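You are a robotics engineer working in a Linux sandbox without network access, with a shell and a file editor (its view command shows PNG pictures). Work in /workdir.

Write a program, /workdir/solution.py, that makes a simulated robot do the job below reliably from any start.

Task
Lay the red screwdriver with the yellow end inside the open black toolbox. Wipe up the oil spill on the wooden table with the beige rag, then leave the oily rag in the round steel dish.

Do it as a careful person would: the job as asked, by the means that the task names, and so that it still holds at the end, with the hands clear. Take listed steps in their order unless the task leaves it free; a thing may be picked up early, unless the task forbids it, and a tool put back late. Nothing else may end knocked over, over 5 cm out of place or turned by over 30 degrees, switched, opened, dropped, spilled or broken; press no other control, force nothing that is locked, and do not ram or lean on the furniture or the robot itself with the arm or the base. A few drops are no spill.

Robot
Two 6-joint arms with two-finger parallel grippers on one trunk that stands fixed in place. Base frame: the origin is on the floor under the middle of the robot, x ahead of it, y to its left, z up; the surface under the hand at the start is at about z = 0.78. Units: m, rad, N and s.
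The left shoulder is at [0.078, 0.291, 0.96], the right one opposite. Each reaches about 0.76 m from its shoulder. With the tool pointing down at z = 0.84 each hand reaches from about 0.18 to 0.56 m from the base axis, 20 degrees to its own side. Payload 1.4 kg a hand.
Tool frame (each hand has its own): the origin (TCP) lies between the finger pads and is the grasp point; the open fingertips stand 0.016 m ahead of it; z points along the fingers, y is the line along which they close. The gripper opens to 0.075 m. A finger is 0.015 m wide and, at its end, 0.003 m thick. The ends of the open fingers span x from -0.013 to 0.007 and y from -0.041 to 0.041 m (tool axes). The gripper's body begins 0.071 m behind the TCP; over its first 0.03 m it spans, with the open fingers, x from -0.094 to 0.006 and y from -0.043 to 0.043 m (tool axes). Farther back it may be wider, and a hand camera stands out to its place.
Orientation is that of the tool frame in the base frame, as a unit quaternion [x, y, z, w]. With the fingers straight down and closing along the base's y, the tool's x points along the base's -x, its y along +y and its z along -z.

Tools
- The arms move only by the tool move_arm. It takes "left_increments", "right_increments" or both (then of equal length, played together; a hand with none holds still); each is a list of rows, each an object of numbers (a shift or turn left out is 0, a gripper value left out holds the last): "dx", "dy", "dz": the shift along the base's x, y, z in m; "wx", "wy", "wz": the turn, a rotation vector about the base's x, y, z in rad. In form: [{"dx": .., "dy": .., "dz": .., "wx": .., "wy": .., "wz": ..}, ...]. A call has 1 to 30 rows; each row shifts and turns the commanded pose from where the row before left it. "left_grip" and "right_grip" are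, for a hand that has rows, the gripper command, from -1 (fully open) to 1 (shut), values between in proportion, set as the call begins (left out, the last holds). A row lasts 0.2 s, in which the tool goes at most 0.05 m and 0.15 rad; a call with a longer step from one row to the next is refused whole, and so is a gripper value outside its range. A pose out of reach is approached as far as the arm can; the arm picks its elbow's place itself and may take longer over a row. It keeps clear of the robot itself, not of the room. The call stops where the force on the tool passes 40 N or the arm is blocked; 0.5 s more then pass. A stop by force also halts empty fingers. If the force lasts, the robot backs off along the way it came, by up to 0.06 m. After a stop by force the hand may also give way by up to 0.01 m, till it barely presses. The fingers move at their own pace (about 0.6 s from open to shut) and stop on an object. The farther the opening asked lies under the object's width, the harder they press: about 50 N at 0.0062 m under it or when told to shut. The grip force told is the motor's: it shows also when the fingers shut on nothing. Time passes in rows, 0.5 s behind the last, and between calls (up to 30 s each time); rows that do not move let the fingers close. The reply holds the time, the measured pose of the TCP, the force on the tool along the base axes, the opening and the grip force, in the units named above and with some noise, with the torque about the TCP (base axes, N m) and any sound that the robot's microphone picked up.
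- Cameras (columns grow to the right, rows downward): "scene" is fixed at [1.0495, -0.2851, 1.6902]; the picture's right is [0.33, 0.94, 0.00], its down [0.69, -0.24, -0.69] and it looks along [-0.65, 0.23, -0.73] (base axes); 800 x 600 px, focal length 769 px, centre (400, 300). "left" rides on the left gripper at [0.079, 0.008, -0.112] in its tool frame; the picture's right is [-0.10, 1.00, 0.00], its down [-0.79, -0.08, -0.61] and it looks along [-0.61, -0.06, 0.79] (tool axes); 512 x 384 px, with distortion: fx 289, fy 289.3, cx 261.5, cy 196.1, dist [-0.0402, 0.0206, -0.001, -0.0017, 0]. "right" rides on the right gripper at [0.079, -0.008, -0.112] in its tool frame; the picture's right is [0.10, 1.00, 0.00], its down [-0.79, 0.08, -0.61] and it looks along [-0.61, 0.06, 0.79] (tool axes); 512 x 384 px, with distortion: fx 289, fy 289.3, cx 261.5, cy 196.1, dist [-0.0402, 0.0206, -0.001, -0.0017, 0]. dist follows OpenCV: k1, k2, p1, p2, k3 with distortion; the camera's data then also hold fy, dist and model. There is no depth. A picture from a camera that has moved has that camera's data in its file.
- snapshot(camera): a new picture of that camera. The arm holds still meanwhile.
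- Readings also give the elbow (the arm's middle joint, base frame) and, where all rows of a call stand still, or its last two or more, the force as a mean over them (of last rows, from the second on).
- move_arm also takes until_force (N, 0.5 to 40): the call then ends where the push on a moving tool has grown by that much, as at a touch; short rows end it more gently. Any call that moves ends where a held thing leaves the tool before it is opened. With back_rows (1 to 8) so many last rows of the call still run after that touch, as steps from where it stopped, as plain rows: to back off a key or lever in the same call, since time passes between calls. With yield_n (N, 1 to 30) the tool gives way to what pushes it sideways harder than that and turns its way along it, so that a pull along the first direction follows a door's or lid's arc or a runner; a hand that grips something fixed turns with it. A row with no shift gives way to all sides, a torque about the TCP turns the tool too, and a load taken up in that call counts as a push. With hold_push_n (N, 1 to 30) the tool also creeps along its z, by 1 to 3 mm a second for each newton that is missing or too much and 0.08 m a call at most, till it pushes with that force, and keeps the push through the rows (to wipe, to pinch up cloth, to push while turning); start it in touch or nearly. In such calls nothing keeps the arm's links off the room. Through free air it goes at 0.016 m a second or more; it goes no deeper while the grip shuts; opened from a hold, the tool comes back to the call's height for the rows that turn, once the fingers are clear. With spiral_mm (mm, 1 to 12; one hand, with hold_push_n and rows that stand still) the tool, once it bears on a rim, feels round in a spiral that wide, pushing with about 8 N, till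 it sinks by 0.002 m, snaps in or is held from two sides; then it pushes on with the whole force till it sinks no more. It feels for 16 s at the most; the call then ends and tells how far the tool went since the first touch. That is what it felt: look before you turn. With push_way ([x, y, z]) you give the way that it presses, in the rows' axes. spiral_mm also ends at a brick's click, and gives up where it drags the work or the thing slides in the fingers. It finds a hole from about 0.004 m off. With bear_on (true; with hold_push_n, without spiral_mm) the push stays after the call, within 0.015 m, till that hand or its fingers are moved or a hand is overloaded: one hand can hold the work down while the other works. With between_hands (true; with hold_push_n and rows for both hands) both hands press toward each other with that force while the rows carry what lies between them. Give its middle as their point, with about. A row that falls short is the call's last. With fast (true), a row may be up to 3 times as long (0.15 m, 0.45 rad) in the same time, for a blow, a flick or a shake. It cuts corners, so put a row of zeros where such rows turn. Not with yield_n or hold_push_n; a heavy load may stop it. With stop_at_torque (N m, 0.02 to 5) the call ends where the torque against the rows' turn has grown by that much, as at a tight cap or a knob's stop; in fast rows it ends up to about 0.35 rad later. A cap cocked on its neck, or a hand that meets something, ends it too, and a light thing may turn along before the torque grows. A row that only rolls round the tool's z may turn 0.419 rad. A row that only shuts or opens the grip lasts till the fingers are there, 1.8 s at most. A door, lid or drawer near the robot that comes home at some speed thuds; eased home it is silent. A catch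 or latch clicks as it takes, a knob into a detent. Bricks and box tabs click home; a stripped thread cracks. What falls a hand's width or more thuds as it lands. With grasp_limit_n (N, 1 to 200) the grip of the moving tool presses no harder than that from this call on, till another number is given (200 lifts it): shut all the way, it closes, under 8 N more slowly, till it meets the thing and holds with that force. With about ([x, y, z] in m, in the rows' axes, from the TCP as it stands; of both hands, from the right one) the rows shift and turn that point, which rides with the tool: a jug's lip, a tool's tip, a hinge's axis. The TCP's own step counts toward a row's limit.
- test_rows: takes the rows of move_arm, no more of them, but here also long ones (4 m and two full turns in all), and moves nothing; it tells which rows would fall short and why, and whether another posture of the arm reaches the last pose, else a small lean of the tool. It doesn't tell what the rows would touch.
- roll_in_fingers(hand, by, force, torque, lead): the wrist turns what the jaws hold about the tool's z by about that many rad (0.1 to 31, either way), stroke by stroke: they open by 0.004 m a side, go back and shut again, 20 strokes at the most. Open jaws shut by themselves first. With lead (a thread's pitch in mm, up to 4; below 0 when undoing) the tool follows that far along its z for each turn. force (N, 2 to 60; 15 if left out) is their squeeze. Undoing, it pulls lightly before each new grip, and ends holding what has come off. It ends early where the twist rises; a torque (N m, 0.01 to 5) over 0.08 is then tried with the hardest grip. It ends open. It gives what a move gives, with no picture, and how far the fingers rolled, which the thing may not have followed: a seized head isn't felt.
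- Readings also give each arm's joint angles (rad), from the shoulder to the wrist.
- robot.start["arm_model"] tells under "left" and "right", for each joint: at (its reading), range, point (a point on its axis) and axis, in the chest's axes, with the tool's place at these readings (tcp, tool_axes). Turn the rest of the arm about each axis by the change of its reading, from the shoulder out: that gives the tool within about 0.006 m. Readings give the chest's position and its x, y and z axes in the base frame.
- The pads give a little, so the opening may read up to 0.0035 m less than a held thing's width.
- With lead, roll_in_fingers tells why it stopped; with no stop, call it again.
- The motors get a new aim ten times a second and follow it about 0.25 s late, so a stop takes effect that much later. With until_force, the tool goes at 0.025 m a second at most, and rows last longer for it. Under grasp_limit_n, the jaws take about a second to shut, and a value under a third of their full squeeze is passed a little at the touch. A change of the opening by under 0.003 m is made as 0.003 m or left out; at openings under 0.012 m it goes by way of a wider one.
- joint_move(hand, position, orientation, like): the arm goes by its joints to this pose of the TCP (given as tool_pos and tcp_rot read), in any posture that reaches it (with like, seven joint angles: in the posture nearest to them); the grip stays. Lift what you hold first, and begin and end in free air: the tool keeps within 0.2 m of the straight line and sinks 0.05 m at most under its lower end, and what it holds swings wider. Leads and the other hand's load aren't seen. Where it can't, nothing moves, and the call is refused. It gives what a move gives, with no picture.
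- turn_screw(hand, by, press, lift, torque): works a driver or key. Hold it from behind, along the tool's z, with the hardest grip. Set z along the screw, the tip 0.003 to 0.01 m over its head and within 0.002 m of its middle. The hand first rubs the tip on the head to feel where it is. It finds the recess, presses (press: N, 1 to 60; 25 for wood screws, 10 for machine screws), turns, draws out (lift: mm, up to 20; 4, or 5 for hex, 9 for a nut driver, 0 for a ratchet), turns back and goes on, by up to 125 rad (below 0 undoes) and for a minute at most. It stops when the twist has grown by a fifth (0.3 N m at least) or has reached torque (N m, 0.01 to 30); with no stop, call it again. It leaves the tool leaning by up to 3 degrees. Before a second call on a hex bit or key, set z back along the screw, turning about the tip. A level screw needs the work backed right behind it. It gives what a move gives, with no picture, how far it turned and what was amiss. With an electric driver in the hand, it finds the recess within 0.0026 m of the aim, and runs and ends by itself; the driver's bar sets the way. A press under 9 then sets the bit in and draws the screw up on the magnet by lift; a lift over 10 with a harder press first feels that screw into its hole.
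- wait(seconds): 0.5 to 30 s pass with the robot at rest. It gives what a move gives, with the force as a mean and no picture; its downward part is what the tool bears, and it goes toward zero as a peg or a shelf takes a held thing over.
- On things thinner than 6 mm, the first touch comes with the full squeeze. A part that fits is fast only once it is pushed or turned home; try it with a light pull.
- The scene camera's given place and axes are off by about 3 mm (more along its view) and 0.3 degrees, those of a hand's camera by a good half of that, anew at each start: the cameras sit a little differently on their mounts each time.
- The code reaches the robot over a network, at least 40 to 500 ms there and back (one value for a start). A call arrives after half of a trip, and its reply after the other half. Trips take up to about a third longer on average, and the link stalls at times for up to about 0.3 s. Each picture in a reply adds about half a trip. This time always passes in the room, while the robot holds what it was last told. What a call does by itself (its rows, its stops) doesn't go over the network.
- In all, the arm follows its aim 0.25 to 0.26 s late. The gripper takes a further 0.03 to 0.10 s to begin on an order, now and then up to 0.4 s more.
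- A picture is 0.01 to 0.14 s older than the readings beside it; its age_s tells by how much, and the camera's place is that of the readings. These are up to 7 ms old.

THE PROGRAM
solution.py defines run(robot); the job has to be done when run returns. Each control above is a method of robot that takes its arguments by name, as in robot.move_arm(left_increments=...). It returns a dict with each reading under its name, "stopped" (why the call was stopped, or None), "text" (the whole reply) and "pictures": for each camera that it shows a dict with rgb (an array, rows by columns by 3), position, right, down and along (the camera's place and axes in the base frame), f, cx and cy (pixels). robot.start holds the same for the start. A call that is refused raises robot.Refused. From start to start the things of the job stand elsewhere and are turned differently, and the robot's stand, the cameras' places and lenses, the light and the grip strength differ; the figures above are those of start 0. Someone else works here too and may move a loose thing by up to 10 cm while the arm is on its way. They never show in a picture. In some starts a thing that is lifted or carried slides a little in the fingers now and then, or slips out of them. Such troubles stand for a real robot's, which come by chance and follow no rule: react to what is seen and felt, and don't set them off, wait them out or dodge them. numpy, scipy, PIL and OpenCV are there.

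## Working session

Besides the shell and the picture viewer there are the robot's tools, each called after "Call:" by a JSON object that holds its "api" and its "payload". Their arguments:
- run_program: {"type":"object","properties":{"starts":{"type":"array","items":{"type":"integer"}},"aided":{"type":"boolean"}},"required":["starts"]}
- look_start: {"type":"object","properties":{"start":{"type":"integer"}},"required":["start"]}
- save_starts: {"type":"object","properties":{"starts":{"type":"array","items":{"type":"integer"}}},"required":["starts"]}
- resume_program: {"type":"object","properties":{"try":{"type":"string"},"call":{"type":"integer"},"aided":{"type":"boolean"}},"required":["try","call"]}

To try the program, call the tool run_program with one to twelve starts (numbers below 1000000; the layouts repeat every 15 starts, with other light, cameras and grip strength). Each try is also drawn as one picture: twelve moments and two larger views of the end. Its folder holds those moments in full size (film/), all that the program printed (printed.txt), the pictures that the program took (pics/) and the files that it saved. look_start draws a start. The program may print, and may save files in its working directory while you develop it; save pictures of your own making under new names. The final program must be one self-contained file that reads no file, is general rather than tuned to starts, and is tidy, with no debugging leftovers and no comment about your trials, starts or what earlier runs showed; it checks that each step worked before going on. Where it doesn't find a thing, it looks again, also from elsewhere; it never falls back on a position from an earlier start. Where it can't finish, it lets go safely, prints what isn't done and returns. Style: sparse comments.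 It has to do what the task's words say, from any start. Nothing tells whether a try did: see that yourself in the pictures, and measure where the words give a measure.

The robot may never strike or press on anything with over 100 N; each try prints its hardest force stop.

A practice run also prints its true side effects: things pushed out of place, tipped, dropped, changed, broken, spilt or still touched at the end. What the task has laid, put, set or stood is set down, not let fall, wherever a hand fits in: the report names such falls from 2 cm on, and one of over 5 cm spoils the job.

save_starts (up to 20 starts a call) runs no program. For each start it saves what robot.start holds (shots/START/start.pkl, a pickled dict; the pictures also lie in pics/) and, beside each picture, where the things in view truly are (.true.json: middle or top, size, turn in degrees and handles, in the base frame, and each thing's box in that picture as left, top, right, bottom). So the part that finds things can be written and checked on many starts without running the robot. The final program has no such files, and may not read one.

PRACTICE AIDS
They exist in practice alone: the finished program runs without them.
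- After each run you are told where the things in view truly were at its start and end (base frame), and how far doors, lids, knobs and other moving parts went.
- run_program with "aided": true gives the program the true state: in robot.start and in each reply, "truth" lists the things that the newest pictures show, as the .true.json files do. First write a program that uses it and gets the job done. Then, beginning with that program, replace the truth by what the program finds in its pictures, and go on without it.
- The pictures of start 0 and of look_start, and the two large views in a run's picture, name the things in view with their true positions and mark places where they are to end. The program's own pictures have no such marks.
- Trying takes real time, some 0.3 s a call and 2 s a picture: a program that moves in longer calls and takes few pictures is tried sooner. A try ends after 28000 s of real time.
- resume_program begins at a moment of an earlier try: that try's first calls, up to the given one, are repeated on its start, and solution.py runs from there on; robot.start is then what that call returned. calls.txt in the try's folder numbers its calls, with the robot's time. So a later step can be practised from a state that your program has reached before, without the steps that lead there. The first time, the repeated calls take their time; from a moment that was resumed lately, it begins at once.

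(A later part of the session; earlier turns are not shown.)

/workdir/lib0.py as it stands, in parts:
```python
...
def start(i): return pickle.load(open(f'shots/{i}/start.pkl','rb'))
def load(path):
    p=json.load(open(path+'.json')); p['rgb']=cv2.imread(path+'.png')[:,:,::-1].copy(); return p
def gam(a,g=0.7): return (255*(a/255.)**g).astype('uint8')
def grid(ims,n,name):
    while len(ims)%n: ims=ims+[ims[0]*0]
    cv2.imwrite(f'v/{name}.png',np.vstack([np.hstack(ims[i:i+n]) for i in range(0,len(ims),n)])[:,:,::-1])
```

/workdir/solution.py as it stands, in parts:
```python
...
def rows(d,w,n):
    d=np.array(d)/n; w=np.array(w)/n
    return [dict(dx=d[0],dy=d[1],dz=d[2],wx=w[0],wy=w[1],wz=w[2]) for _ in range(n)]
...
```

View /workdir/v/a.png

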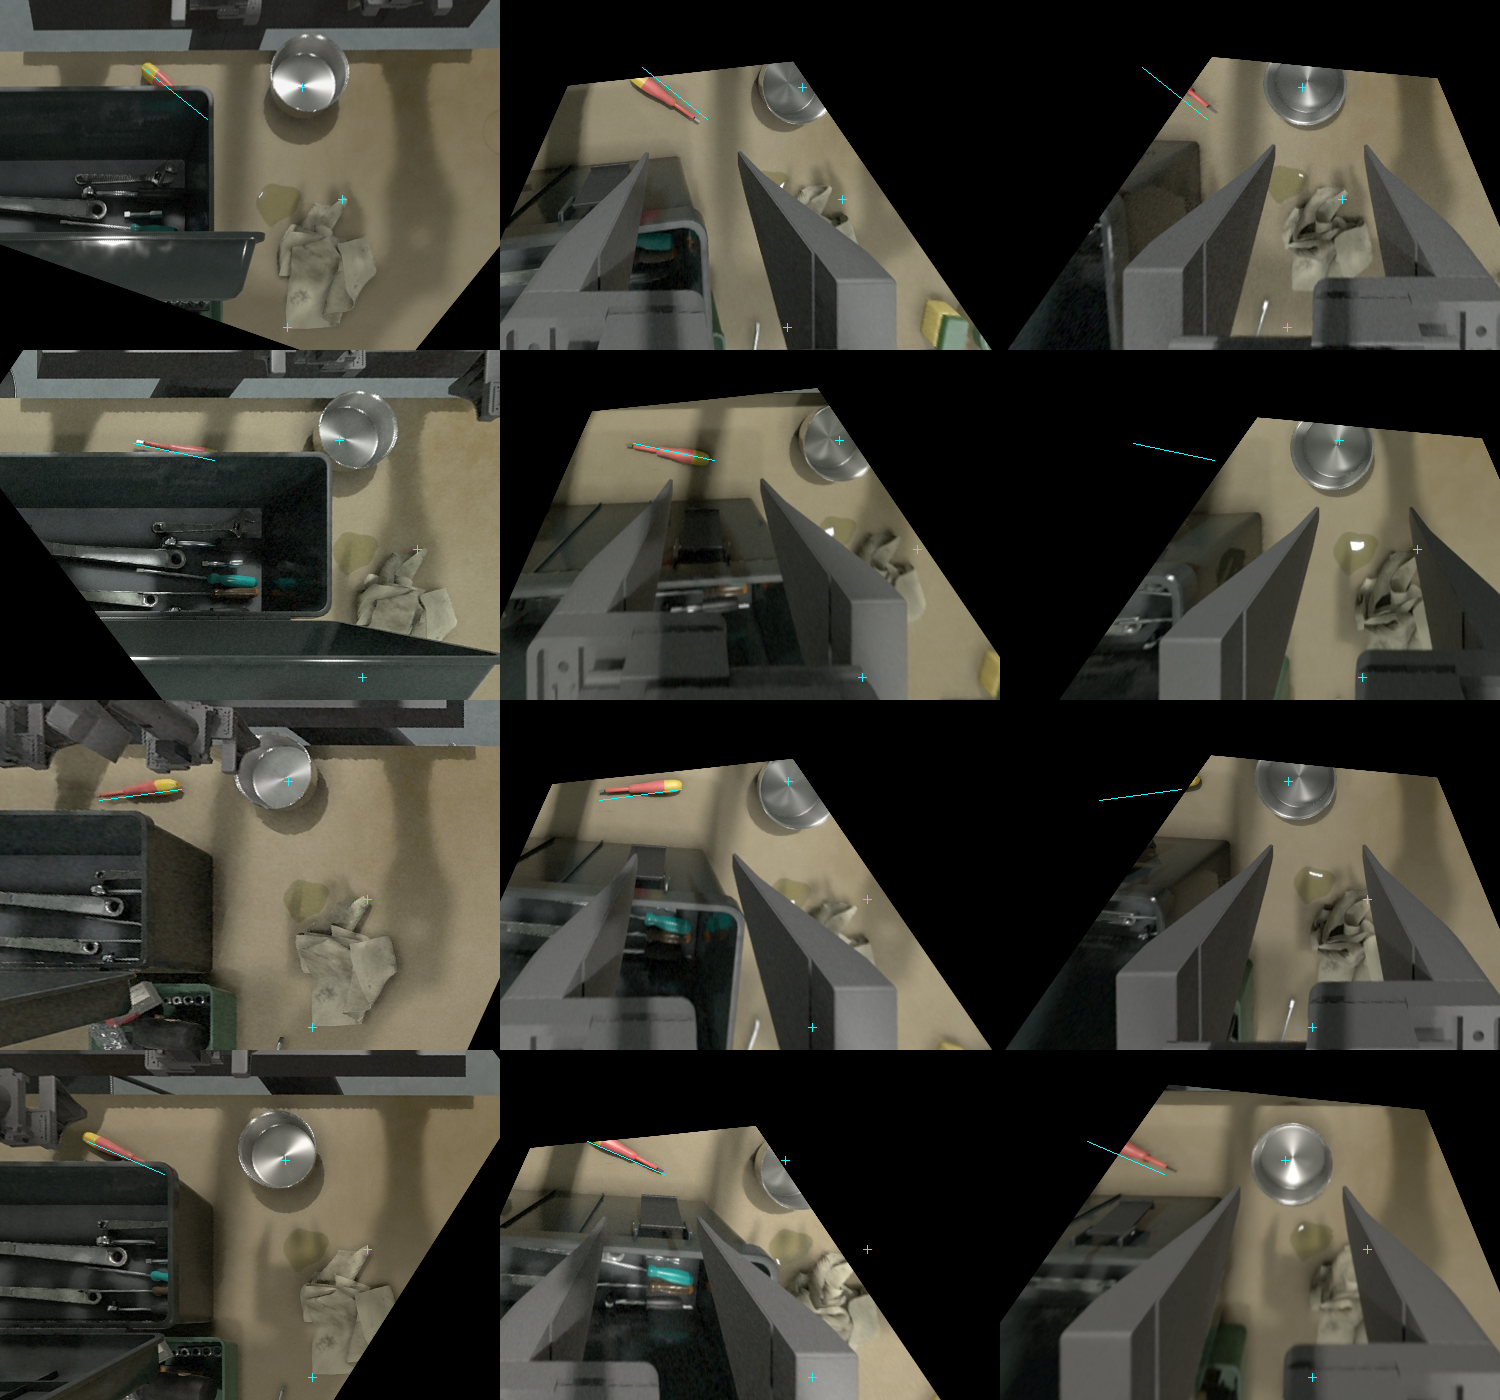

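```bash
cd /workdir; mkdir -p src; cat > src/x_base.py <<'E'
import numpy as np, cv2
from scipy.spatial.transform import Rotation as Rot
np.set_printoptions(precision=4,suppress=True,linewidth=160)
SIDE={'left':1,'right':-1}
LIM=np.array([[-2.58,3.0],[-1.53,2.05],[0.30,3.05],[-1.535,1.535],[0.04,3.1],[-2.059,2.059]])
def rx(a): c,s=np.cos(a),np.sin(a); return np.array([[1,0,0],[0,c,-s],[0,s,c]])
def ry(a): c,s=np.cos(a),np.sin(a); return np.array([[c,0,s],[0,1,0],[-s,0,c]])
def rz(a): c,s=np.cos(a),np.sin(a); return np.array([[c,-s,0],[s,c,0],[0,0,1]])
DOWN=np.diag([-1.,1,-1])
L1=.264;L2=np.hypot(.245,.06);A2=np.arctan2(.06,.245)
def ik(h,p,R):
    s=SIDE[h]; w=p-.1663*R[:,2]-.044*R[:,0]-np.array([.06,.3*s,.96])
    az=np.arctan2(w[1],w[0]); M=rz(-az)@R
    pitch=np.arctan2(-M[2,2],M[0,2]); side=np.arcsin(M[1,2])
    N=(ry(pitch)@rz(side)).T@M@ry(np.pi/2).T
    roll=np.arctan2(N[2,1],N[1,1])
    r=np.hypot(w[0],w[1])-.02-.074*np.cos(pitch); z=w[2]+.074*np.sin(pitch)
    c=(r*r+z*z-L1*L1-L2*L2)/(2*L1*L2)
    if abs(c)>1: return None
    b=np.arccos(c); q2=np.arctan2(r,z)-np.arctan2(L2*np.sin(b),L1+L2*np.cos(b))
    q3=b+A2
    return np.array([-s*az,q2,q3,pitch-q2-q3+np.pi/2,np.pi/2+s*side,-s*roll])
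def fk(h,q):
    s=SIDE[h];A=rz(-s*q[0]);pitch=q[1]+q[2]+q[3]-np.pi/2
    w=np.array([.02,0,0])+ry(q[1])@[0,0,L1]+ry(q[1]+q[2]-A2)@[0,0,L2]+ry(pitch)@[.074,0,0]
    R=A@ry(pitch)@rz(s*(q[4]-np.pi/2))@rx(-s*q[5])@ry(np.pi/2)
    return np.array([.06,.3*s,.96])+A@w+.1663*R[:,2]+.044*R[:,0],R
def margin(h,p,R):
    q=ik(h,np.array(p),R)
    return -1 if q is None else min((q-LIM[:,0]).min(),(LIM[:,1]-q).min())
def azim(h,p): return np.arctan2(p[1]-.3*SIDE[h],p[0]-.06)
def orient(h,p,tilt=0,yaw=None):
    az=azim(h,p)
    if yaw is None: yaw=az
    return rz(az)@ry(-tilt)@rz(yaw-az)@DOWN
def lean(h,p,tilt=0,yaw=None,m=0.08):
    for t in np.arange(tilt,1.4,0.02):
        R=orient(h,p,t,yaw)
        if margin(h,p,R)>m: return R
    raise Exception('reach')
class Arm:
    def __init__(s,robot,h): s.robot=robot;s.h=h;s.r=robot.start
    @property
    def p(s): return np.array(s.r[s.h+'_tool_pos'])
    @property
    def R(s): return Rot.from_quat(s.r[s.h+'_tcp_rot']).as_matrix()
    def play(s,poses,grip=None,**kw):
        p,R=s.p,s.R;rows=[]
        for a,B in poses:
            d=a-p;w=Rot.from_matrix(B@R.T).as_rotvec();p,R=a,B
            rows.append(dict(zip(['dx','dy','dz','wx','wy','wz'],map(float,[*d,*w]))))
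        if grip is not None: kw[s.h+'_grip']=grip
        for i in range(0,len(rows),30):
            s.r=r=s.robot.move_arm(**{s.h+'_increments':rows[i:i+30]},**kw)
            h=s.h
            extra=[l for l in r['text'].split('\n') if not l.startswith(('t:','left_','right_','chest','left joints','right joints'))]
            print(r['t'],h,'p',s.p,'err',s.p-p,'F',r[h+'_wrist_force'],'w',r[h+'_grip_width'],r[h+'_finger_force'],kw,r['stopped'],extra)
            if r['stopped']: break
    def go(s,p,R=None,step=0.03,**kw):
        p=np.array(p,float);p0,R0=s.p,s.R
        if R is None:R=R0
        w=Rot.from_matrix(R@R0.T).as_rotvec()
        n=int(max(np.linalg.norm(p-p0)/step,np.linalg.norm(w)/0.11))+1
        poses=[(p0+(p-p0)*t,Rot.from_rotvec(w*t).as_matrix()@R0) for t in np.arange(1,n+1)/n]
        if min(margin(s.h,*x) for x in poses)<0:
            print('joint path')
            q0,q1=ik(s.h,p0,R0),ik(s.h,p,R);n=int(n*1.3)+1
            poses=[fk(s.h,q0+(q1-q0)*t) for t in np.arange(1,n+1)/n]
        s.play(poses,**kw)
    def hold(s,n,**kw): s.play([(s.p,s.R)]*n,**kw)
E
cat > src/x1.py <<'E'
def run(robot):
    T={t['name']+('_top' if 'top' in t else ''):t for t in robot.start['truth']}
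    def snap(*cs):
        for c in cs:
            r=robot.snapshot(camera=c)
        for t in r['truth']:
            if t['name'] in('rag',) or 'oil' in t['name'] or 'spill' in t['name']: print('   ',t)
    rag=np.array(T['rag']['centre']);dish=np.array(T['steel parts dish']['centre'])
    oil=rag+[-0.116,-0.089,0];oil[2]=.78
    L=Arm(robot,'left');h='left'
    g=rag+[-0.025,-0.01,0];g[2]=0.795
    R=lean(h,g+[0,0,0.06]);print(R)
    a=g+[-0.02,0,0.1]
    L.go(a,lean(h,a));snap('left')
    L.go(g+[0,0,0.04],R)
    L.go(g+[0,0,-0.01],R,step=0.005,until_force=10);snap('left')
    L.hold(5,grip=1);snap('left')
    a=g+[-0.03,0,0.10]
    L.go(a,lean(h,a),step=0.015);snap('left','scene')
    a=oil+[0,0,0.22]
    L.go(a,lean(h,a),step=0.015);snap('left','scene')
    R=lean(h,oil+[0.06,0,0.03])
    L.go(oil+[0,0,0.06],R,step=0.015);snap('left','scene')
    L.go(oil+[0,0,0.0],R,step=0.005,until_force=10);snap('left','scene')
    p=L.p
    L.play([(p+min(1,i/8)*0.03*np.array([np.cos(i*.45),np.sin(i*.45),0]),L.R) for i in range(1,31)],hold_push_n=6,push_way=[0,0,-1]);snap('left','scene')
    a=oil+[0,0.1,0.22]
    L.go(a,lean(h,a),step=0.015);snap('left','scene')
    a=dish+[0,0,0.2]
    L.go(a,lean(h,a),step=0.015);snap('left','right','scene')
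    a=dish+[0,0,0.04]
    L.go(a,lean(h,a),step=0.01);snap('left','right','scene')
    L.hold(4,grip=-1)
    a=dish+[0,0,0.18]
    L.go(a,lean(h,a),step=0.02);snap('left','right','scene')
E
cat src/x_base.py src/x1.py > solution.py
python3 -c "
from solution import *
import pickle
for i in [0,7]:
  s=pickle.load(open(f'shots/{i}/start.pkl','rb'))
  for h in SIDE:
    p=np.array(s[h+'_tool_pos']);R=Rot.from_quat(s[h+'_tcp_rot']).as_matrix()
    q=ik(h,p,R);print(q,s[h+'_joint angles'],fk(h,q)[0]-p)
for z in [0.79,0.85,0.9,0.95,1.0,1.05,1.1,1.15]:
  o=[]
  for r in np.arange(0.1,0.7,0.05):
    try: R=lean('left',[0.06+r,0.3,z]);o.append(round(np.degrees(np.arccos(-R[2,2]))))
    except Exception: o.append(None)
  print(z,o)
"
```

```text
[0.4932 0.1869 1.6094 1.347  1.5654 0.4952] [0.492, 0.19, 0.0, 1.606, 1.349, 1.566, 0.494] [0. 0. 0.]
[0.5354 0.2573 1.5236 1.3627 1.5742 0.5274] [0.536, 0.257, 0.0, 1.524, 1.363, 1.576, 0.527] [ 0. -0.  0.]
[ 0.0101 -0.9069  2.8613  0.5062  1.5911 -0.2653] [0.009, -0.906, 0.0, 2.862, 0.504, 1.592, -0.265] [ 0.  0. -0.]
[-0.0052 -0.9079  2.8616  0.5029  1.5678 -0.266 ] [-0.005, -0.904, 0.0, 2.859, 0.503, 1.569, -0.265] [-0.  0.  0.]
0.79 [0, 0, 0, 0, 0, 0, 0, 0, 3, 16, 28, 40]
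0.85 [0, 0, 0, 0, 0, 0, 0, 0, 7, 18, 30, 41]
0.9 [0, 0, 0, 0, 0, 0, 0, 1, 10, 22, 33, 45]
0.95 [0, 0, 0, 0, 0, 0, 1, 8, 16, 26, 38, 48]
1.0 [10, 0, 0, 0, 0, 3, 8, 15, 22, 32, 42, 54]
1.05 [30, 17, 11, 9, 10, 13, 17, 22, 30, 39, 49, 58]
1.1 [42, 31, 24, 22, 21, 23, 25, 30, 38, 47, 56, 65]
1.15 [None, 42, 36, 32, 31, 32, 34, 39, 47, 55, 63, 73]
```

Call:
{"api": "run_program", "payload": {"starts": [4], "aided": true}}

```text
start 4: the program ran to its end; ended at 44 s after 38 calls; force stops 0; side effects: rag was laid on the spill, not wiped over it; picture: runs/004_start4/film.png
truly, at the start (base frame, m): insulated flat screwdriver middle [0.334, -0.306, 0.792], turned 102.0 degrees; toolbox top [0.53, -0.34, 0.784], turned -180.0 degrees; rag middle [0.621, 0.244, 0.793], its own corners [[0.597, 0.182, 0.781], [0.498, 0.285, 0.794], [0.596, 0.265, 0.805], [0.755, 0.175, 0.781]], 27% lying open; parts dish top [0.341, 0.198, 0.794], turned -14.0 degrees; front-end toolbox latch middle [0.38, -0.135, 0.873], turned to 165.0 degrees (shut 0.0, open 165.0); steel parts dish middle [0.341, 0.198, 0.801], turned -14.0 degrees; small adjustable wrench middle [0.452, -0.149, 0.79], turned 90.0 degrees; large ratchet middle [0.49, -0.134, 0.798], turned -90.0 degrees; toolbox middle [0.526, -0.34, 0.855], turned -180.0 degrees; teal flat screwdriver middle [0.555, -0.164, 0.792], turned -97.0 degrees; brown cross-head screwdriver middle [0.59, -0.165, 0.796], turned -90.0 degrees; large adjustable wrench middle [0.519, -0.379, 0.794], turned -94.0 degrees; small ratchet middle [0.624, -0.143, 0.795], turned -90.0 degrees; large adjustable wrench worm middle [0.501, -0.496, 0.796], turned to 1858.1 degrees (shut 0.0, open 2555.0); medium adjustable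 wrench middle [0.601, -0.394, 0.792], turned -93.0 degrees; drill box middle [0.722, -0.122, 0.846], turned 117.0 degrees
truly, at the end (base frame, m): insulated flat screwdriver middle [0.334, -0.306, 0.792], turned 102.0 degrees; toolbox top [0.53, -0.34, 0.784], turned -180.0 degrees; rag middle [0.621, 0.244, 0.792], its own corners [[0.597, 0.182, 0.781], [0.498, 0.285, 0.794], [0.595, 0.266, 0.803], [0.75, 0.172, 0.781]], 27% lying open; parts dish top [0.341, 0.198, 0.794], turned -14.0 degrees; front-end toolbox latch middle [0.38, -0.135, 0.873], turned to 165.0 degrees (shut 0.0, open 165.0); steel parts dish middle [0.341, 0.198, 0.801], turned -14.0 degrees; small adjustable wrench middle [0.452, -0.149, 0.79], turned 90.0 degrees; large ratchet middle [0.49, -0.134, 0.798], turned -90.0 degrees; toolbox middle [0.526, -0.34, 0.855], turned -180.0 degrees; teal flat screwdriver middle [0.555, -0.164, 0.792], turned -97.0 degrees; brown cross-head screwdriver middle [0.59, -0.165, 0.796], turned -90.0 degrees; large adjustable wrench middle [0.519, -0.379, 0.794], turned -94.0 degrees; small ratchet middle [0.624, -0.143, 0.795], turned -90.0 degrees; large adjustable wrench worm middle [0.501, -0.496, 0.796], turned to 1858.1 degrees (shut 0.0, open 2555.0); medium adjustable wrench middle [0.601, -0.394, 0.792], turned -93.0 degrees; 12 mm chrome socket middle [0.709, 0.005, 0.807], turned 92.0 degrees
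truly, parts that move: front-end toolbox latch turns from 0 (shut) to 165 (open) degrees: 165 at the start, 165 to 165 on the way, 165 at the end; large adjustable wrench worm turns from 0 (shut) to 2555 (open) degrees: 1858.1 at the start, 1858.1 to 1858.1 on the way, 1858.1 at the end
ne []
    {'name': 'rag', 'centre': [0.621, 0.244, 0.792], 'corners': [[0.498, 0.285, 0.794], [0.549, 0.181, 0.787], [0.75, 0.172, 0.781], [0.718, 0.302, 0.796]], 'top_z': 0.825, 'own_corners': [[0.597, 0.182, 0.781], [0.498, 0.285, 0.794], [0.595, 0.266, 0.803], [0.75, 0.172, 0.781]], 'lies_open': 0.27}
27.0 left p [0.5089 0.1572 0.795 ] err [-0.0153 -0.0205  0.0007] F [2.8, -5.0, 10.2] w 0.0 37.7 {'hold_push_n': 6, 'push_way': [0, 0, -1]} None []
    {'name': 'rag', 'centre': [0.621, 0.244, 0.792], 'corners': [[0.498, 0.285, 0.794], [0.549, 0.181, 0.787], [0.75, 0.172, 0.781], [0.718, 0.302, 0.796]], 'top_z': 0.825, 'own_corners': [[0.597, 0.182, 0.781], [0.498, 0.285, 0.794], [0.595, 0.266, 0.803], [0.75, 0.172, 0.781]], 'lies_open': 0.27}
31.0 left p [0.5193 0.2733 0.9688] err [ 0.0143  0.0183 -0.0312] F [-1.5, -0.5, -0.7] w 0.0 37.8 {} None []
    {'name': 'rag', 'centre': [0.621, 0.244, 0.792], 'corners': [[0.498, 0.285, 0.794], [0.549, 0.181, 0.787], [0.75, 0.172, 0.781], [0.718, 0.302, 0.796]], 'top_z': 0.825, 'own_corners': [[0.597, 0.182, 0.781], [0.498, 0.285, 0.794], [0.595, 0.266, 0.803], [0.75, 0.172, 0.781]], 'lies_open': 0.27}
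34.7 left p [0.3445 0.2022 1.0051] err [0.0035 0.0042 0.0041] F [6.7, -1.4, 2.4] w 0.0 37.6 {} None []
    {'name': 'rag', 'centre': [0.621, 0.244, 0.792], 'corners': [[0.498, 0.285, 0.794], [0.549, 0.181, 0.787], [0.75, 0.172, 0.781], [0.718, 0.302, 0.796]], 'top_z': 0.825, 'own_corners': [[0.597, 0.182, 0.781], [0.498, 0.285, 0.794], [0.595, 0.266, 0.803], [0.75, 0.172, 0.781]], 'lies_open': 0.27}
39.1 left p [0.3407 0.1989 0.8458] err [-0.0003  0.0009  0.0048] F [1.7, -0.8, 1.8] w 0.0 37.7 {} None []
    {'name': 'rag', 'centre': [0.621, 0.244, 0.792], 'corners': [[0.498, 0.285, 0.794], [0.549, 0.181, 0.787], [0.75, 0.172, 0.781], [0.718, 0.302, 0.796]], 'top_z': 0.825, 'own_corners': [[0.597, 0.182, 0.781], [0.498, 0.285, 0.794], [0.595, 0.266, 0.803], [0.75, 0.172, 0.781]], 'lies_open': 0.27}
41.3 left p [0.3399 0.199  0.8443] err [-0.0008  0.0001 -0.0015] F [-1.3, 0.8, 1.2] w 0.075 0.0 {'left_grip': -1} None []
43.3 left p [0.34   0.199  0.9729] err [-0.001   0.001  -0.0081] F [-3.7, 0.9, -3.9] w 0.075 0.0 {} None []
    {'name': 'rag', 'centre': [0.621, 0.244, 0.792], 'corners': [[0.498, 0.285, 0.794], [0.549, 0.181, 0.787], [0.75, 0.172, 0.781], [0.718, 0.302, 0.796]], 'top_z': 0.825, 'own_corners': [[0.597, 0.182, 0.781], [0.498, 0.285, 0.794], [0.595, 0.266, 0.803], [0.75, 0.172, 0.781]], 'lies_open': 0.27}
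```

```bash
cd /workdir; cut -c1-220 runs/004_start4/printed.txt | grep -v "'rag'" | head -20
cat > show.py <<'E'
import sys,glob,os
from lib0 import *
d=glob.glob(f'runs/{int(sys.argv[1]):03d}_*')[0]
cams=sys.argv[2].split(',')
lo,hi=(int(sys.argv[3]),int(sys.argv[4])) if len(sys.argv)>4 else (0,9999)
n=int(sys.argv[5]) if len(sys.argv)>5 else 4
w=1536//n
ims=[]
for f in sorted(glob.glob(d+'/pics/*.png')):
    b=os.path.basename(f)[:-4]
    if b.split('_')[1] in cams and lo<=int(b.split('_')[0])<=hi:
        a=cv2.resize(gam(cv2.imread(f)[:,:,::-1],0.75),(w,w*3//4),interpolation=cv2.INTER_AREA)
        cv2.putText(a,b,(3,14),0,.5,(255,255,0),1);ims.append(a)
grid(ims,n,'a')
E
python3 show.py 4 left,scene 1 26
```

```text
[[-0.9539  0.1222  0.2743]
 [ 0.1175  0.9925 -0.0338]
 [-0.2764  0.     -0.9611]]
3.2 left p [0.5744 0.2357 0.8985] err [-0.0016  0.0017  0.0035] F [-11.7, 1.2, -2.2] w 0.075 0.0 {} None []
4.5 left p [0.5959 0.2318 0.8339] err [-0.0001 -0.0022 -0.0011] F [7.2, -1.1, 0.6] w 0.075 0.0 {} None []
5.5 left p [0.5961 0.2317 0.8323] err [ 0.0001 -0.0023  0.0473] F [-2.2, 0.5, -0.6] w 0.075 0.1 {'until_force': 10} stopped in row 2 (left hand): the force on the tool changed by as much as was asked; the commanded pose 
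8.0 left p [0.5991 0.2305 0.8384] err [ 0.003  -0.0012  0.0061] F [0.9, -0.5, 1.1] w 0.0 37.4 {'left_grip': 1} None []
9.7 left p [0.5632 0.2363 0.8848] err [-0.0028  0.0023 -0.0102] F [-4.1, -0.2, -2.5] w 0.0 37.2 {} None []
12.8 left p [0.5078 0.1547 0.9976] err [ 0.0028 -0.0003 -0.0024] F [-5.7, 3.2, -4.7] w 0.0 37.5 {} None []
16.0 left p [0.5031 0.1544 0.8554] err [-0.0019 -0.0006  0.0154] F [-5.2, 2.8, 1.0] w 0.0 38.1 {} None []
20.1 left p [0.5064 0.1536 0.7943] err [ 0.0014 -0.0014  0.0143] F [-2.3, 0.5, 7.0] w 0.0 37.5 {'until_force': 10} None []
27.0 left p [0.5089 0.1572 0.795 ] err [-0.0153 -0.0205  0.0007] F [2.8, -5.0, 10.2] w 0.0 37.7 {'hold_push_n': 6, 'push_way': [0, 0, -1]} None []
31.0 left p [0.5193 0.2733 0.9688] err [ 0.0143  0.0183 -0.0312] F [-1.5, -0.5, -0.7] w 0.0 37.8 {} None []
34.7 left p [0.3445 0.2022 1.0051] err [0.0035 0.0042 0.0041] F [6.7, -1.4, 2.4] w 0.0 37.6 {} None []
39.1 left p [0.3407 0.1989 0.8458] err [-0.0003  0.0009  0.0048] F [1.7, -0.8, 1.8] w 0.0 37.7 {} None []
41.3 left p [0.3399 0.199  0.8443] err [-0.0008  0.0001 -0.0015] F [-1.3, 0.8, 1.2] w 0.075 0.0 {'left_grip': -1} None []
43.3 left p [0.34   0.199  0.9729] err [-0.001   0.001  -0.0081] F [-3.7, 0.9, -3.9] w 0.075 0.0 {} None []
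```

View /workdir/v/a.png

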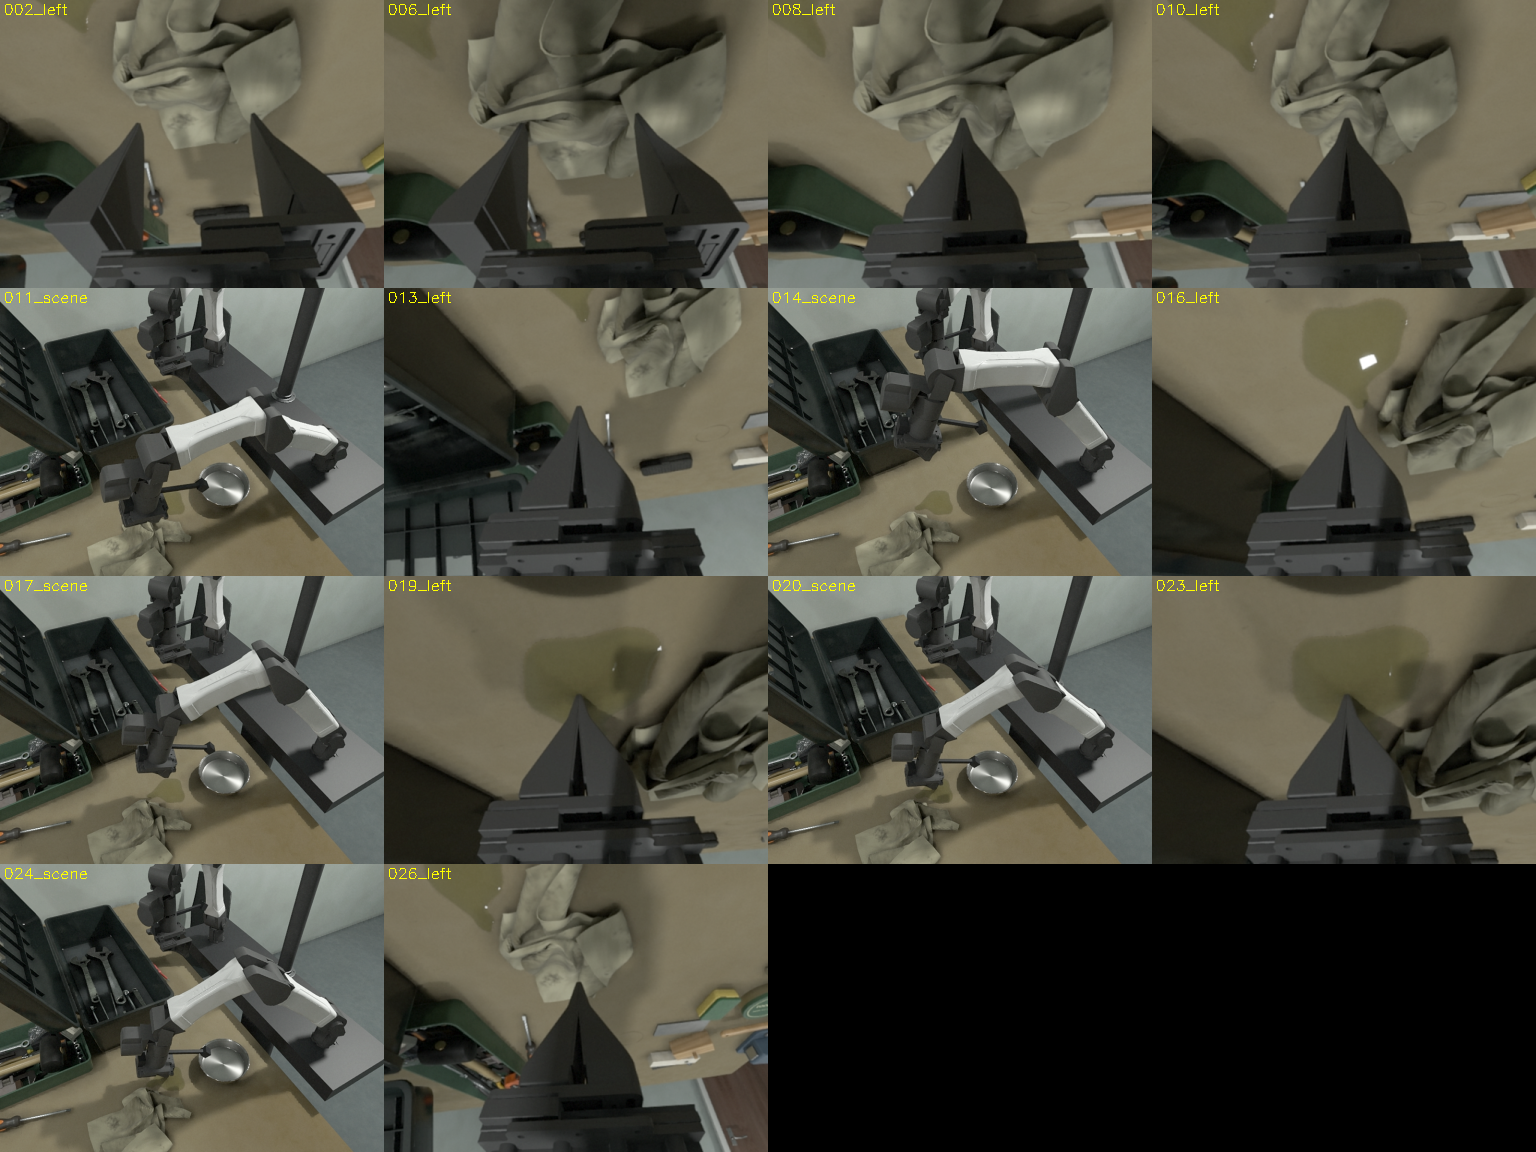

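```bash
cd /workdir; grep "stopped in" runs/004_start4/printed.txt
python3 - <<'E'
s=open('src/x_base.py').read()
s=s.replace("s.h=h;s.r=robot.start","s.h=h;s.r=robot.start;s.cp=s.p;s.cR=s.R")
s=s.replace("p,R=s.p,s.R;rows=[]","p,R=s.cp,s.cR;rows=[]")
s=s.replace("            if r['stopped']: break\n","            if r['stopped'] or 'out of reach' in r['text']:\n                s.cp,s.cR=s.p,s.R;return\n        s.cp,s.cR=p,R\n")
s=s.replace("p0,R0=s.p,s.R","p0,R0=s.cp,s.cR").replace("[(s.p,s.R)]*n","[(s.cp,s.cR)]*n")
open('src/x_base.py','w').write(s)
E
cat > src/x1.py <<'E'
def run(robot):
    T={t['name']+('_top' if 'top' in t else ''):t for t in robot.start['truth']}
    def snap(*cs):
        for c in cs:
            r=robot.snapshot(camera=c)
        for t in r['truth']:
            if t['name'] in('rag',) or 'oil' in t['name'] or 'spill' in t['name']: print('   ',t['centre'],t['corners'],t['top_z'])
    rag=np.array(T['rag']['centre']);dish=np.array(T['steel parts dish']['centre'])
    oil=rag+[-0.116,-0.089,0];oil[2]=.78
    L=Arm(robot,'left');h='left'
    g=rag+[-0.025,-0.005,0];g[2]=0.795
    R=lean(h,g+[0,0,0.06])
    a=g+[-0.02,0,0.1]
    L.go(a,lean(h,a))
    L.go(g+[0,0,0.04],R)
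    L.go(g+[0,0,-0.005],R,step=0.008);snap('left')
    L.hold(5,grip=1);snap('left')
    a=g+[-0.03,0,0.10]
    L.go(a,lean(h,a),step=0.015);snap('left','scene')
    a=oil+[0,0,0.22]
    L.go(a,lean(h,a),step=0.015);snap('left','scene')
    R=lean(h,oil+[0.06,0,0.03])
    L.go(oil+[0,0,0.06],R,step=0.015);snap('left','scene')
    L.go(oil+[0,0,0.012],R,step=0.008);snap('left','scene')
    p=L.cp
    L.play([(p+min(1,i/8)*0.04*np.array([np.cos(i*.45),np.sin(i*.45),0]),L.cR) for i in range(1,31)]);snap('left','scene')
    a=oil+[0,0.1,0.22]
    L.go(a,lean(h,a),step=0.015);snap('left','scene')
    a=dish+[0,0,0.2]
    L.go(a,lean(h,a),step=0.015);snap('left','scene')
    a=dish+[0,0,0.04]
    L.go(a,lean(h,a),step=0.01);snap('left','scene')
    L.hold(4,grip=-1)
    a=dish+[0,0,0.18]
    L.go(a,lean(h,a),step=0.02);snap('left','right','scene')
E
cat src/x_base.py src/x1.py > solution.py
```

```text
5.5 left p [0.5961 0.2317 0.8323] err [ 0.0001 -0.0023  0.0473] F [-2.2, 0.5, -0.6] w 0.075 0.1 {'until_force': 10} stopped in row 2 (left hand): the force on the tool changed by as much as was asked; the commanded pose now lies on the row's line, as far along as the tool got ["stopped in row 2 (left hand): the force on the tool changed by as much as was asked; the commanded pose now lies on the row's line, as far along as the tool got"]
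```

Call:
{"api": "run_program", "payload": {"starts": [4], "aided": true}}

```text
start 4: the program ran to its end; ended at 44 s after 35 calls; force stops 0; side effects: none; picture: runs/005_start4/film.png
truly, at the start (base frame, m): insulated flat screwdriver middle [0.334, -0.306, 0.792], turned 102.0 degrees; toolbox top [0.53, -0.34, 0.784], turned -180.0 degrees; rag middle [0.621, 0.244, 0.793], its own corners [[0.597, 0.182, 0.781], [0.498, 0.285, 0.794], [0.596, 0.265, 0.805], [0.755, 0.175, 0.781]], 27% lying open; parts dish top [0.341, 0.198, 0.794], turned -14.0 degrees; front-end toolbox latch middle [0.38, -0.135, 0.873], turned to 165.0 degrees (shut 0.0, open 165.0); steel parts dish middle [0.341, 0.198, 0.801], turned -14.0 degrees; small adjustable wrench middle [0.452, -0.149, 0.79], turned 90.0 degrees; large ratchet middle [0.49, -0.134, 0.798], turned -90.0 degrees; toolbox middle [0.526, -0.34, 0.855], turned -180.0 degrees; teal flat screwdriver middle [0.555, -0.164, 0.792], turned -97.0 degrees; brown cross-head screwdriver middle [0.59, -0.165, 0.796], turned -90.0 degrees; large adjustable wrench middle [0.519, -0.379, 0.794], turned -94.0 degrees; small ratchet middle [0.624, -0.143, 0.795], turned -90.0 degrees; large adjustable wrench worm middle [0.501, -0.496, 0.796], turned to 1858.1 degrees (shut 0.0, open 2555.0); medium adjustable wrench middle [0.601, -0.394, 0.792], turned -93.0 degrees; drill box middle [0.722, -0.122, 0.846], turned 117.0 degrees
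truly, at the end (base frame, m): insulated flat screwdriver middle [0.334, -0.306, 0.792], turned 102.0 degrees; toolbox top [0.53, -0.34, 0.784], turned -180.0 degrees; rag middle [0.35, 0.197, 0.82], its own corners [[0.373, 0.184, 0.795], [0.315, 0.254, 0.795], [0.342, 0.204, 0.826], [0.424, 0.119, 0.781]], 15% lying open; parts dish top [0.341, 0.198, 0.794], turned -14.0 degrees; front-end toolbox latch middle [0.38, -0.135, 0.873], turned to 165.0 degrees (shut 0.0, open 165.0); steel parts dish middle [0.341, 0.198, 0.801], turned -14.0 degrees; small adjustable wrench middle [0.452, -0.149, 0.79], turned 90.0 degrees; large ratchet middle [0.49, -0.134, 0.798], turned -90.0 degrees; toolbox middle [0.526, -0.34, 0.855], turned -180.0 degrees; teal flat screwdriver middle [0.555, -0.164, 0.792], turned -97.0 degrees; brown cross-head screwdriver middle [0.59, -0.165, 0.796], turned -90.0 degrees; large adjustable wrench middle [0.519, -0.379, 0.794], turned -94.0 degrees; small ratchet middle [0.624, -0.143, 0.795], turned -90.0 degrees; large adjustable wrench worm middle [0.501, -0.496, 0.796], turned to 1858.1 degrees (shut 0.0, open 2555.0); medium adjustable wrench middle [0.601, -0.394, 0.792], turned -93.0 degrees; 12 mm chrome socket middle [0.709, 0.005, 0.807], turned 92.0 degrees
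truly, parts that move: front-end toolbox latch turns from 0 (shut) to 165 (open) degrees: 165 at the start, 165 to 165 on the way, 165 at the end; large adjustable wrench worm turns from 0 (shut) to 2555 (open) degrees: 1858.1 at the start, 1858.1 to 1858.1 on the way, 1858.1 at the end
787], [0.757, 0.174, 0.781], [0.719, 0.301, 0.794]] 0.812
9.8 left p [0.6034 0.2357 0.8048] err [ 0.0074 -0.0033  0.0148] F [0.6, -0.1, 2.9] w 0.0072 41.7 {'left_grip': 1} None []
    [0.624, 0.244, 0.792] [[0.555, 0.191, 0.787], [0.755, 0.172, 0.781], [0.75, 0.279, 0.787], [0.526, 0.31, 0.793]] 0.826
12.3 left p [0.5638 0.2388 0.8888] err [-0.0022 -0.0002 -0.0062] F [-8.4, 0.3, -2.5] w 0.0072 41.2 {} None []
    [0.583, 0.243, 0.845] [[0.491, 0.267, 0.832], [0.622, 0.171, 0.781], [0.697, 0.24, 0.833], [0.519, 0.308, 0.824]] 0.904
15.2 left p [0.5051 0.1557 0.99  ] err [ 0.0001  0.0007 -0.01  ] F [4.9, -0.5, 0.4] w 0.007 40.4 {} None []
    [0.521, 0.153, 0.949] [[0.441, 0.166, 0.942], [0.601, 0.088, 0.908], [0.632, 0.134, 0.941], [0.473, 0.226, 0.922]] 1.01
18.2 left p [0.504  0.1559 0.8457] err [-0.001   0.0009  0.0057] F [-5.0, 2.0, 1.1] w 0.007 41.0 {} None []
    [0.515, 0.151, 0.812] [[0.432, 0.188, 0.787], [0.52, 0.05, 0.781], [0.627, 0.128, 0.811], [0.464, 0.237, 0.797]] 0.865
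20.6 left p [0.5097 0.154  0.8078] err [ 0.0047 -0.001   0.0158] F [0.5, 0.5, 5.0] w 0.007 40.4 {} None []
    [0.518, 0.149, 0.794] [[0.421, 0.185, 0.788], [0.531, 0.034, 0.781], [0.623, 0.105, 0.785], [0.459, 0.24, 0.793]] 0.828
27.5 left p [0.5394 0.1688 0.8042] err [ 0.0106 -0.0184  0.0122] F [7.6, -5.4, 2.9] w 0.007 40.9 {} None []
    [0.545, 0.158, 0.793] [[0.444, 0.146, 0.792], [0.585, 0.04, 0.781], [0.655, 0.13, 0.786], [0.446, 0.217, 0.794]] 0.826
31.3 left p [0.5043 0.2534 1.0004] err [-0.0007 -0.0016  0.0004] F [-10.0, -0.1, -4.2] w 0.007 41.1 {} None []
    [0.518, 0.253, 0.951] [[0.429, 0.277, 0.936], [0.481, 0.205, 0.867], [0.616, 0.22, 0.915], [0.612, 0.265, 0.918]] 1.02
34.6 left p [0.3443 0.1986 1.0011] err [0.0033 0.0006 0.0001] F [4.0, -1.2, 1.0] w 0.007 41.0 {} None []
    [0.348, 0.197, 0.948] [[0.284, 0.159, 0.873], [0.433, 0.148, 0.89], [0.439, 0.19, 0.898], [0.267, 0.241, 0.949]] 1.016
38.8 left p [0.3429 0.1984 0.8468] err [0.0019 0.0004 0.0058] F [0.8, 0.1, 1.5] w 0.007 40.7 {} None []
    [0.35, 0.197, 0.82] [[0.246, 0.203, 0.825], [0.42, 0.116, 0.781], [0.458, 0.163, 0.794], [0.309, 0.26, 0.82]] 0.862
40.9 left p [0.3423 0.1977 0.8463] err [ 0.0013 -0.0003  0.0053] F [1.2, 0.4, 1.6] w 0.0749 0.0 {'left_grip': -1} None []
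43.1 left p [0.3394 0.1993 0.9774] err [-0.0016  0.0013 -0.0036] F [-0.3, 0.3, -2.6] w 0.0749 0.1 {} None []
    [0.35, 0.197, 0.82] [[0.246, 0.203, 0.826], [0.424, 0.119, 0.781], [0.459, 0.161, 0.789], [0.309, 0.26, 0.82]] 0.865
```

```bash
cd /workdir; cut -c1-220 runs/005_start4/printed.txt | head -20; python3 show.py 5 left,scene 1 99
```

```text
3.2 left p [0.5741 0.2404 0.8981] err [-0.0019  0.0014  0.0031] F [-12.5, 1.0, -2.5] w 0.075 0.0 {} None []
4.5 left p [0.5963 0.2382 0.8366] err [ 0.0003 -0.0008  0.0016] F [9.1, -0.3, 0.0] w 0.075 0.0 {} None []
6.3 left p [0.5988 0.239  0.8017] err [0.0028 0.     0.0117] F [10.0, -0.4, 4.2] w 0.0749 0.1 {} None []
    [0.622, 0.243, 0.789] [[0.503, 0.289, 0.793], [0.55, 0.181, 0.787], [0.757, 0.174, 0.781], [0.719, 0.301, 0.794]] 0.812
9.8 left p [0.6034 0.2357 0.8048] err [ 0.0074 -0.0033  0.0148] F [0.6, -0.1, 2.9] w 0.0072 41.7 {'left_grip': 1} None []
    [0.624, 0.244, 0.792] [[0.555, 0.191, 0.787], [0.755, 0.172, 0.781], [0.75, 0.279, 0.787], [0.526, 0.31, 0.793]] 0.826
12.3 left p [0.5638 0.2388 0.8888] err [-0.0022 -0.0002 -0.0062] F [-8.4, 0.3, -2.5] w 0.0072 41.2 {} None []
    [0.583, 0.243, 0.845] [[0.491, 0.267, 0.832], [0.622, 0.171, 0.781], [0.697, 0.24, 0.833], [0.519, 0.308, 0.824]] 0.904
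15.2 left p [0.5051 0.1557 0.99  ] err [ 0.0001  0.0007 -0.01  ] F [4.9, -0.5, 0.4] w 0.007 40.4 {} None []
    [0.521, 0.153, 0.949] [[0.441, 0.166, 0.942], [0.601, 0.088, 0.908], [0.632, 0.134, 0.941], [0.473, 0.226, 0.922]] 1.01
18.2 left p [0.504  0.1559 0.8457] err [-0.001   0.0009  0.0057] F [-5.0, 2.0, 1.1] w 0.007 41.0 {} None []
    [0.515, 0.151, 0.812] [[0.432, 0.188, 0.787], [0.52, 0.05, 0.781], [0.627, 0.128, 0.811], [0.464, 0.237, 0.797]] 0.865
20.6 left p [0.5097 0.154  0.8078] err [ 0.0047 -0.001   0.0158] F [0.5, 0.5, 5.0] w 0.007 40.4 {} None []
    [0.518, 0.149, 0.794] [[0.421, 0.185, 0.788], [0.531, 0.034, 0.781], [0.623, 0.105, 0.785], [0.459, 0.24, 0.793]] 0.828
27.5 left p [0.5394 0.1688 0.8042] err [ 0.0106 -0.0184  0.0122] F [7.6, -5.4, 2.9] w 0.007 40.9 {} None []
    [0.545, 0.158, 0.793] [[0.444, 0.146, 0.792], [0.585, 0.04, 0.781], [0.655, 0.13, 0.786], [0.446, 0.217, 0.794]] 0.826
31.3 left p [0.5043 0.2534 1.0004] err [-0.0007 -0.0016  0.0004] F [-10.0, -0.1, -4.2] w 0.007 41.1 {} None []
    [0.518, 0.253, 0.951] [[0.429, 0.277, 0.936], [0.481, 0.205, 0.867], [0.616, 0.22, 0.915], [0.612, 0.265, 0.918]] 1.02
34.6 left p [0.3443 0.1986 1.0011] err [0.0033 0.0006 0.0001] F [4.0, -1.2, 1.0] w 0.007 41.0 {} None []
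    [0.348, 0.197, 0.948] [[0.284, 0.159, 0.873], [0.433, 0.148, 0.89], [0.439, 0.19, 0.898], [0.267, 0.241, 0.949]] 1.016
```

View /workdir/v/a.png

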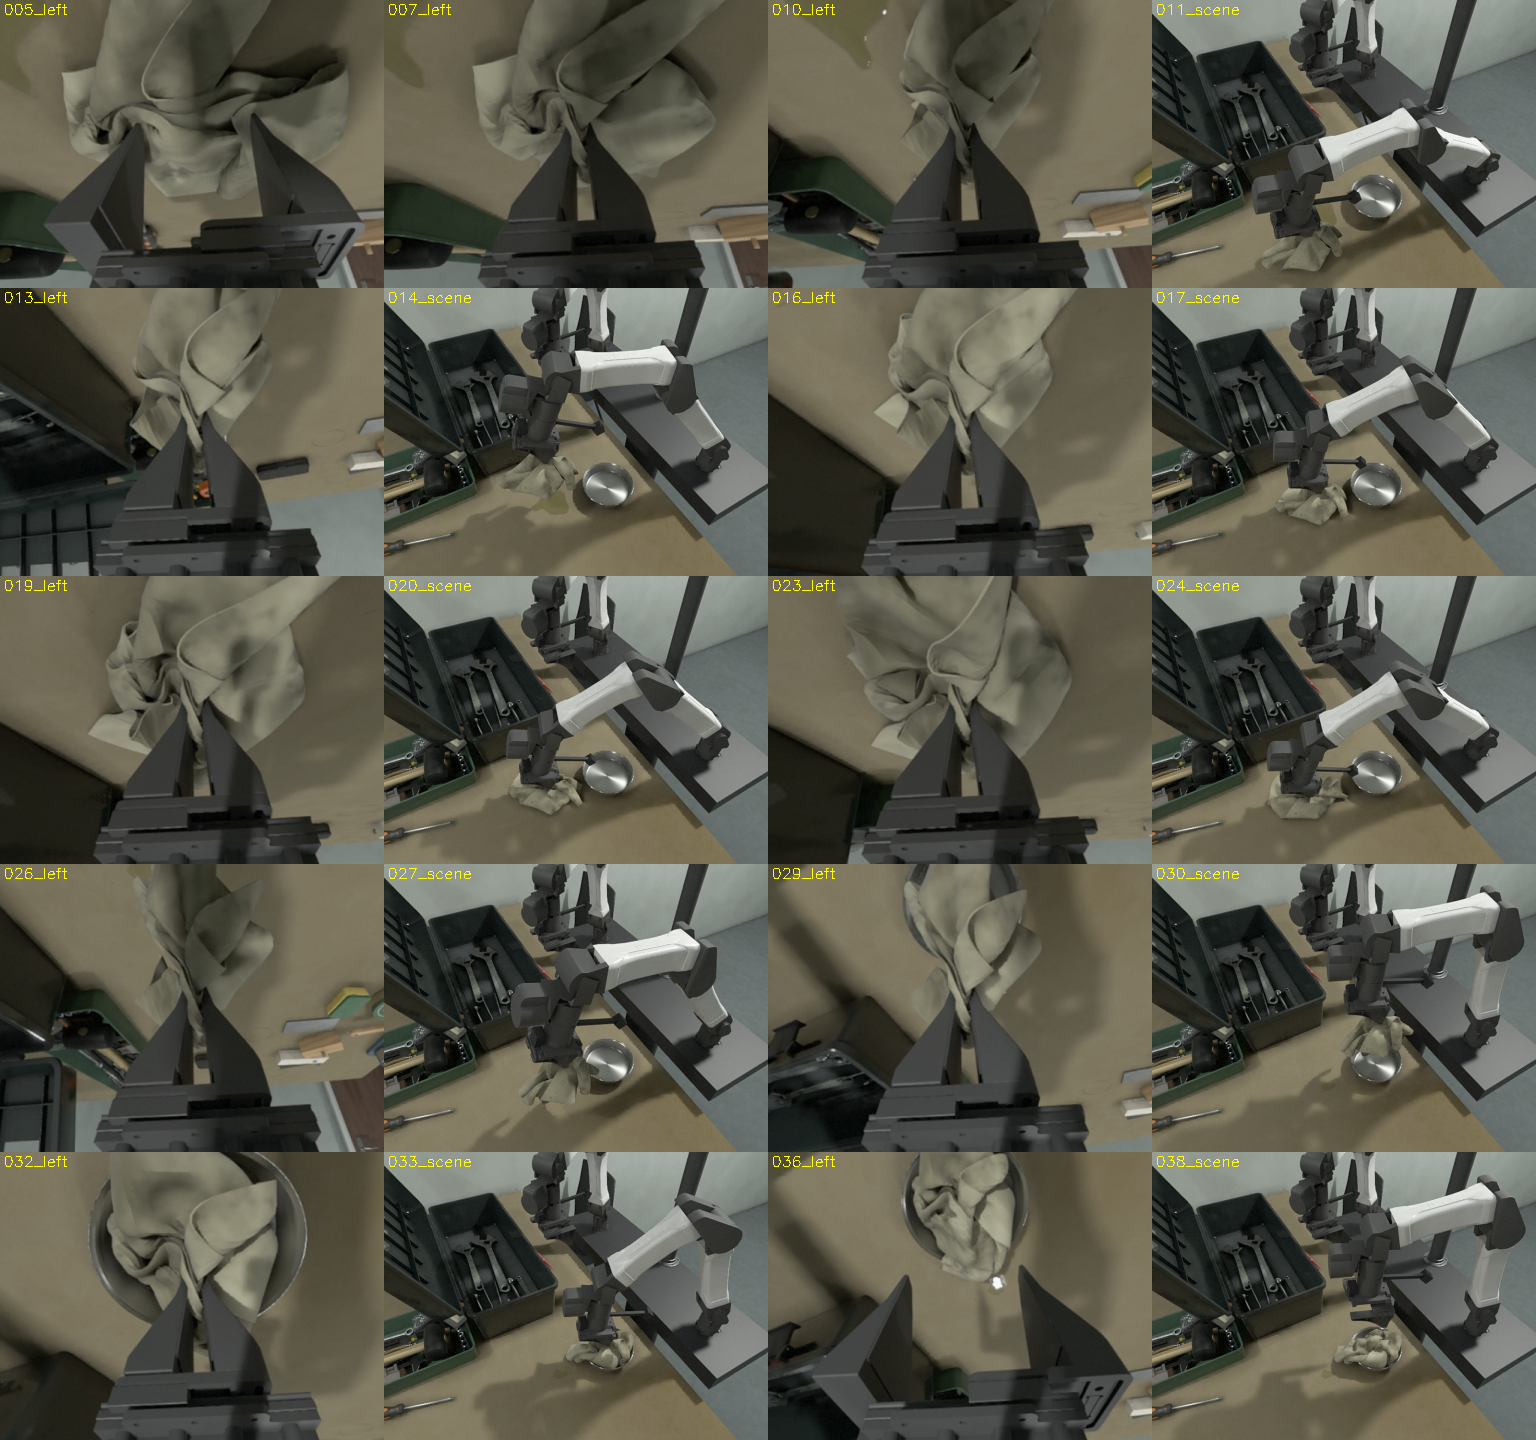

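```bash
cd /workdir; python3 -c "
from lib0 import *
a=load('runs/005_start4/pics/038_scene')['rgb'][300:560,220:560]
b=load('runs/005_start4/pics/000_scene')['rgb'][300:560,220:560]
c=load('runs/005_start4/pics/036_left')['rgb']
d=load('runs/005_start4/pics/037_right')['rgb']
grid([cv2.resize(gam(x),(680,520),interpolation=cv2.INTER_CUBIC) for x in (b,a,c,d)],2,'a')
"
```

```text
(no output)
```

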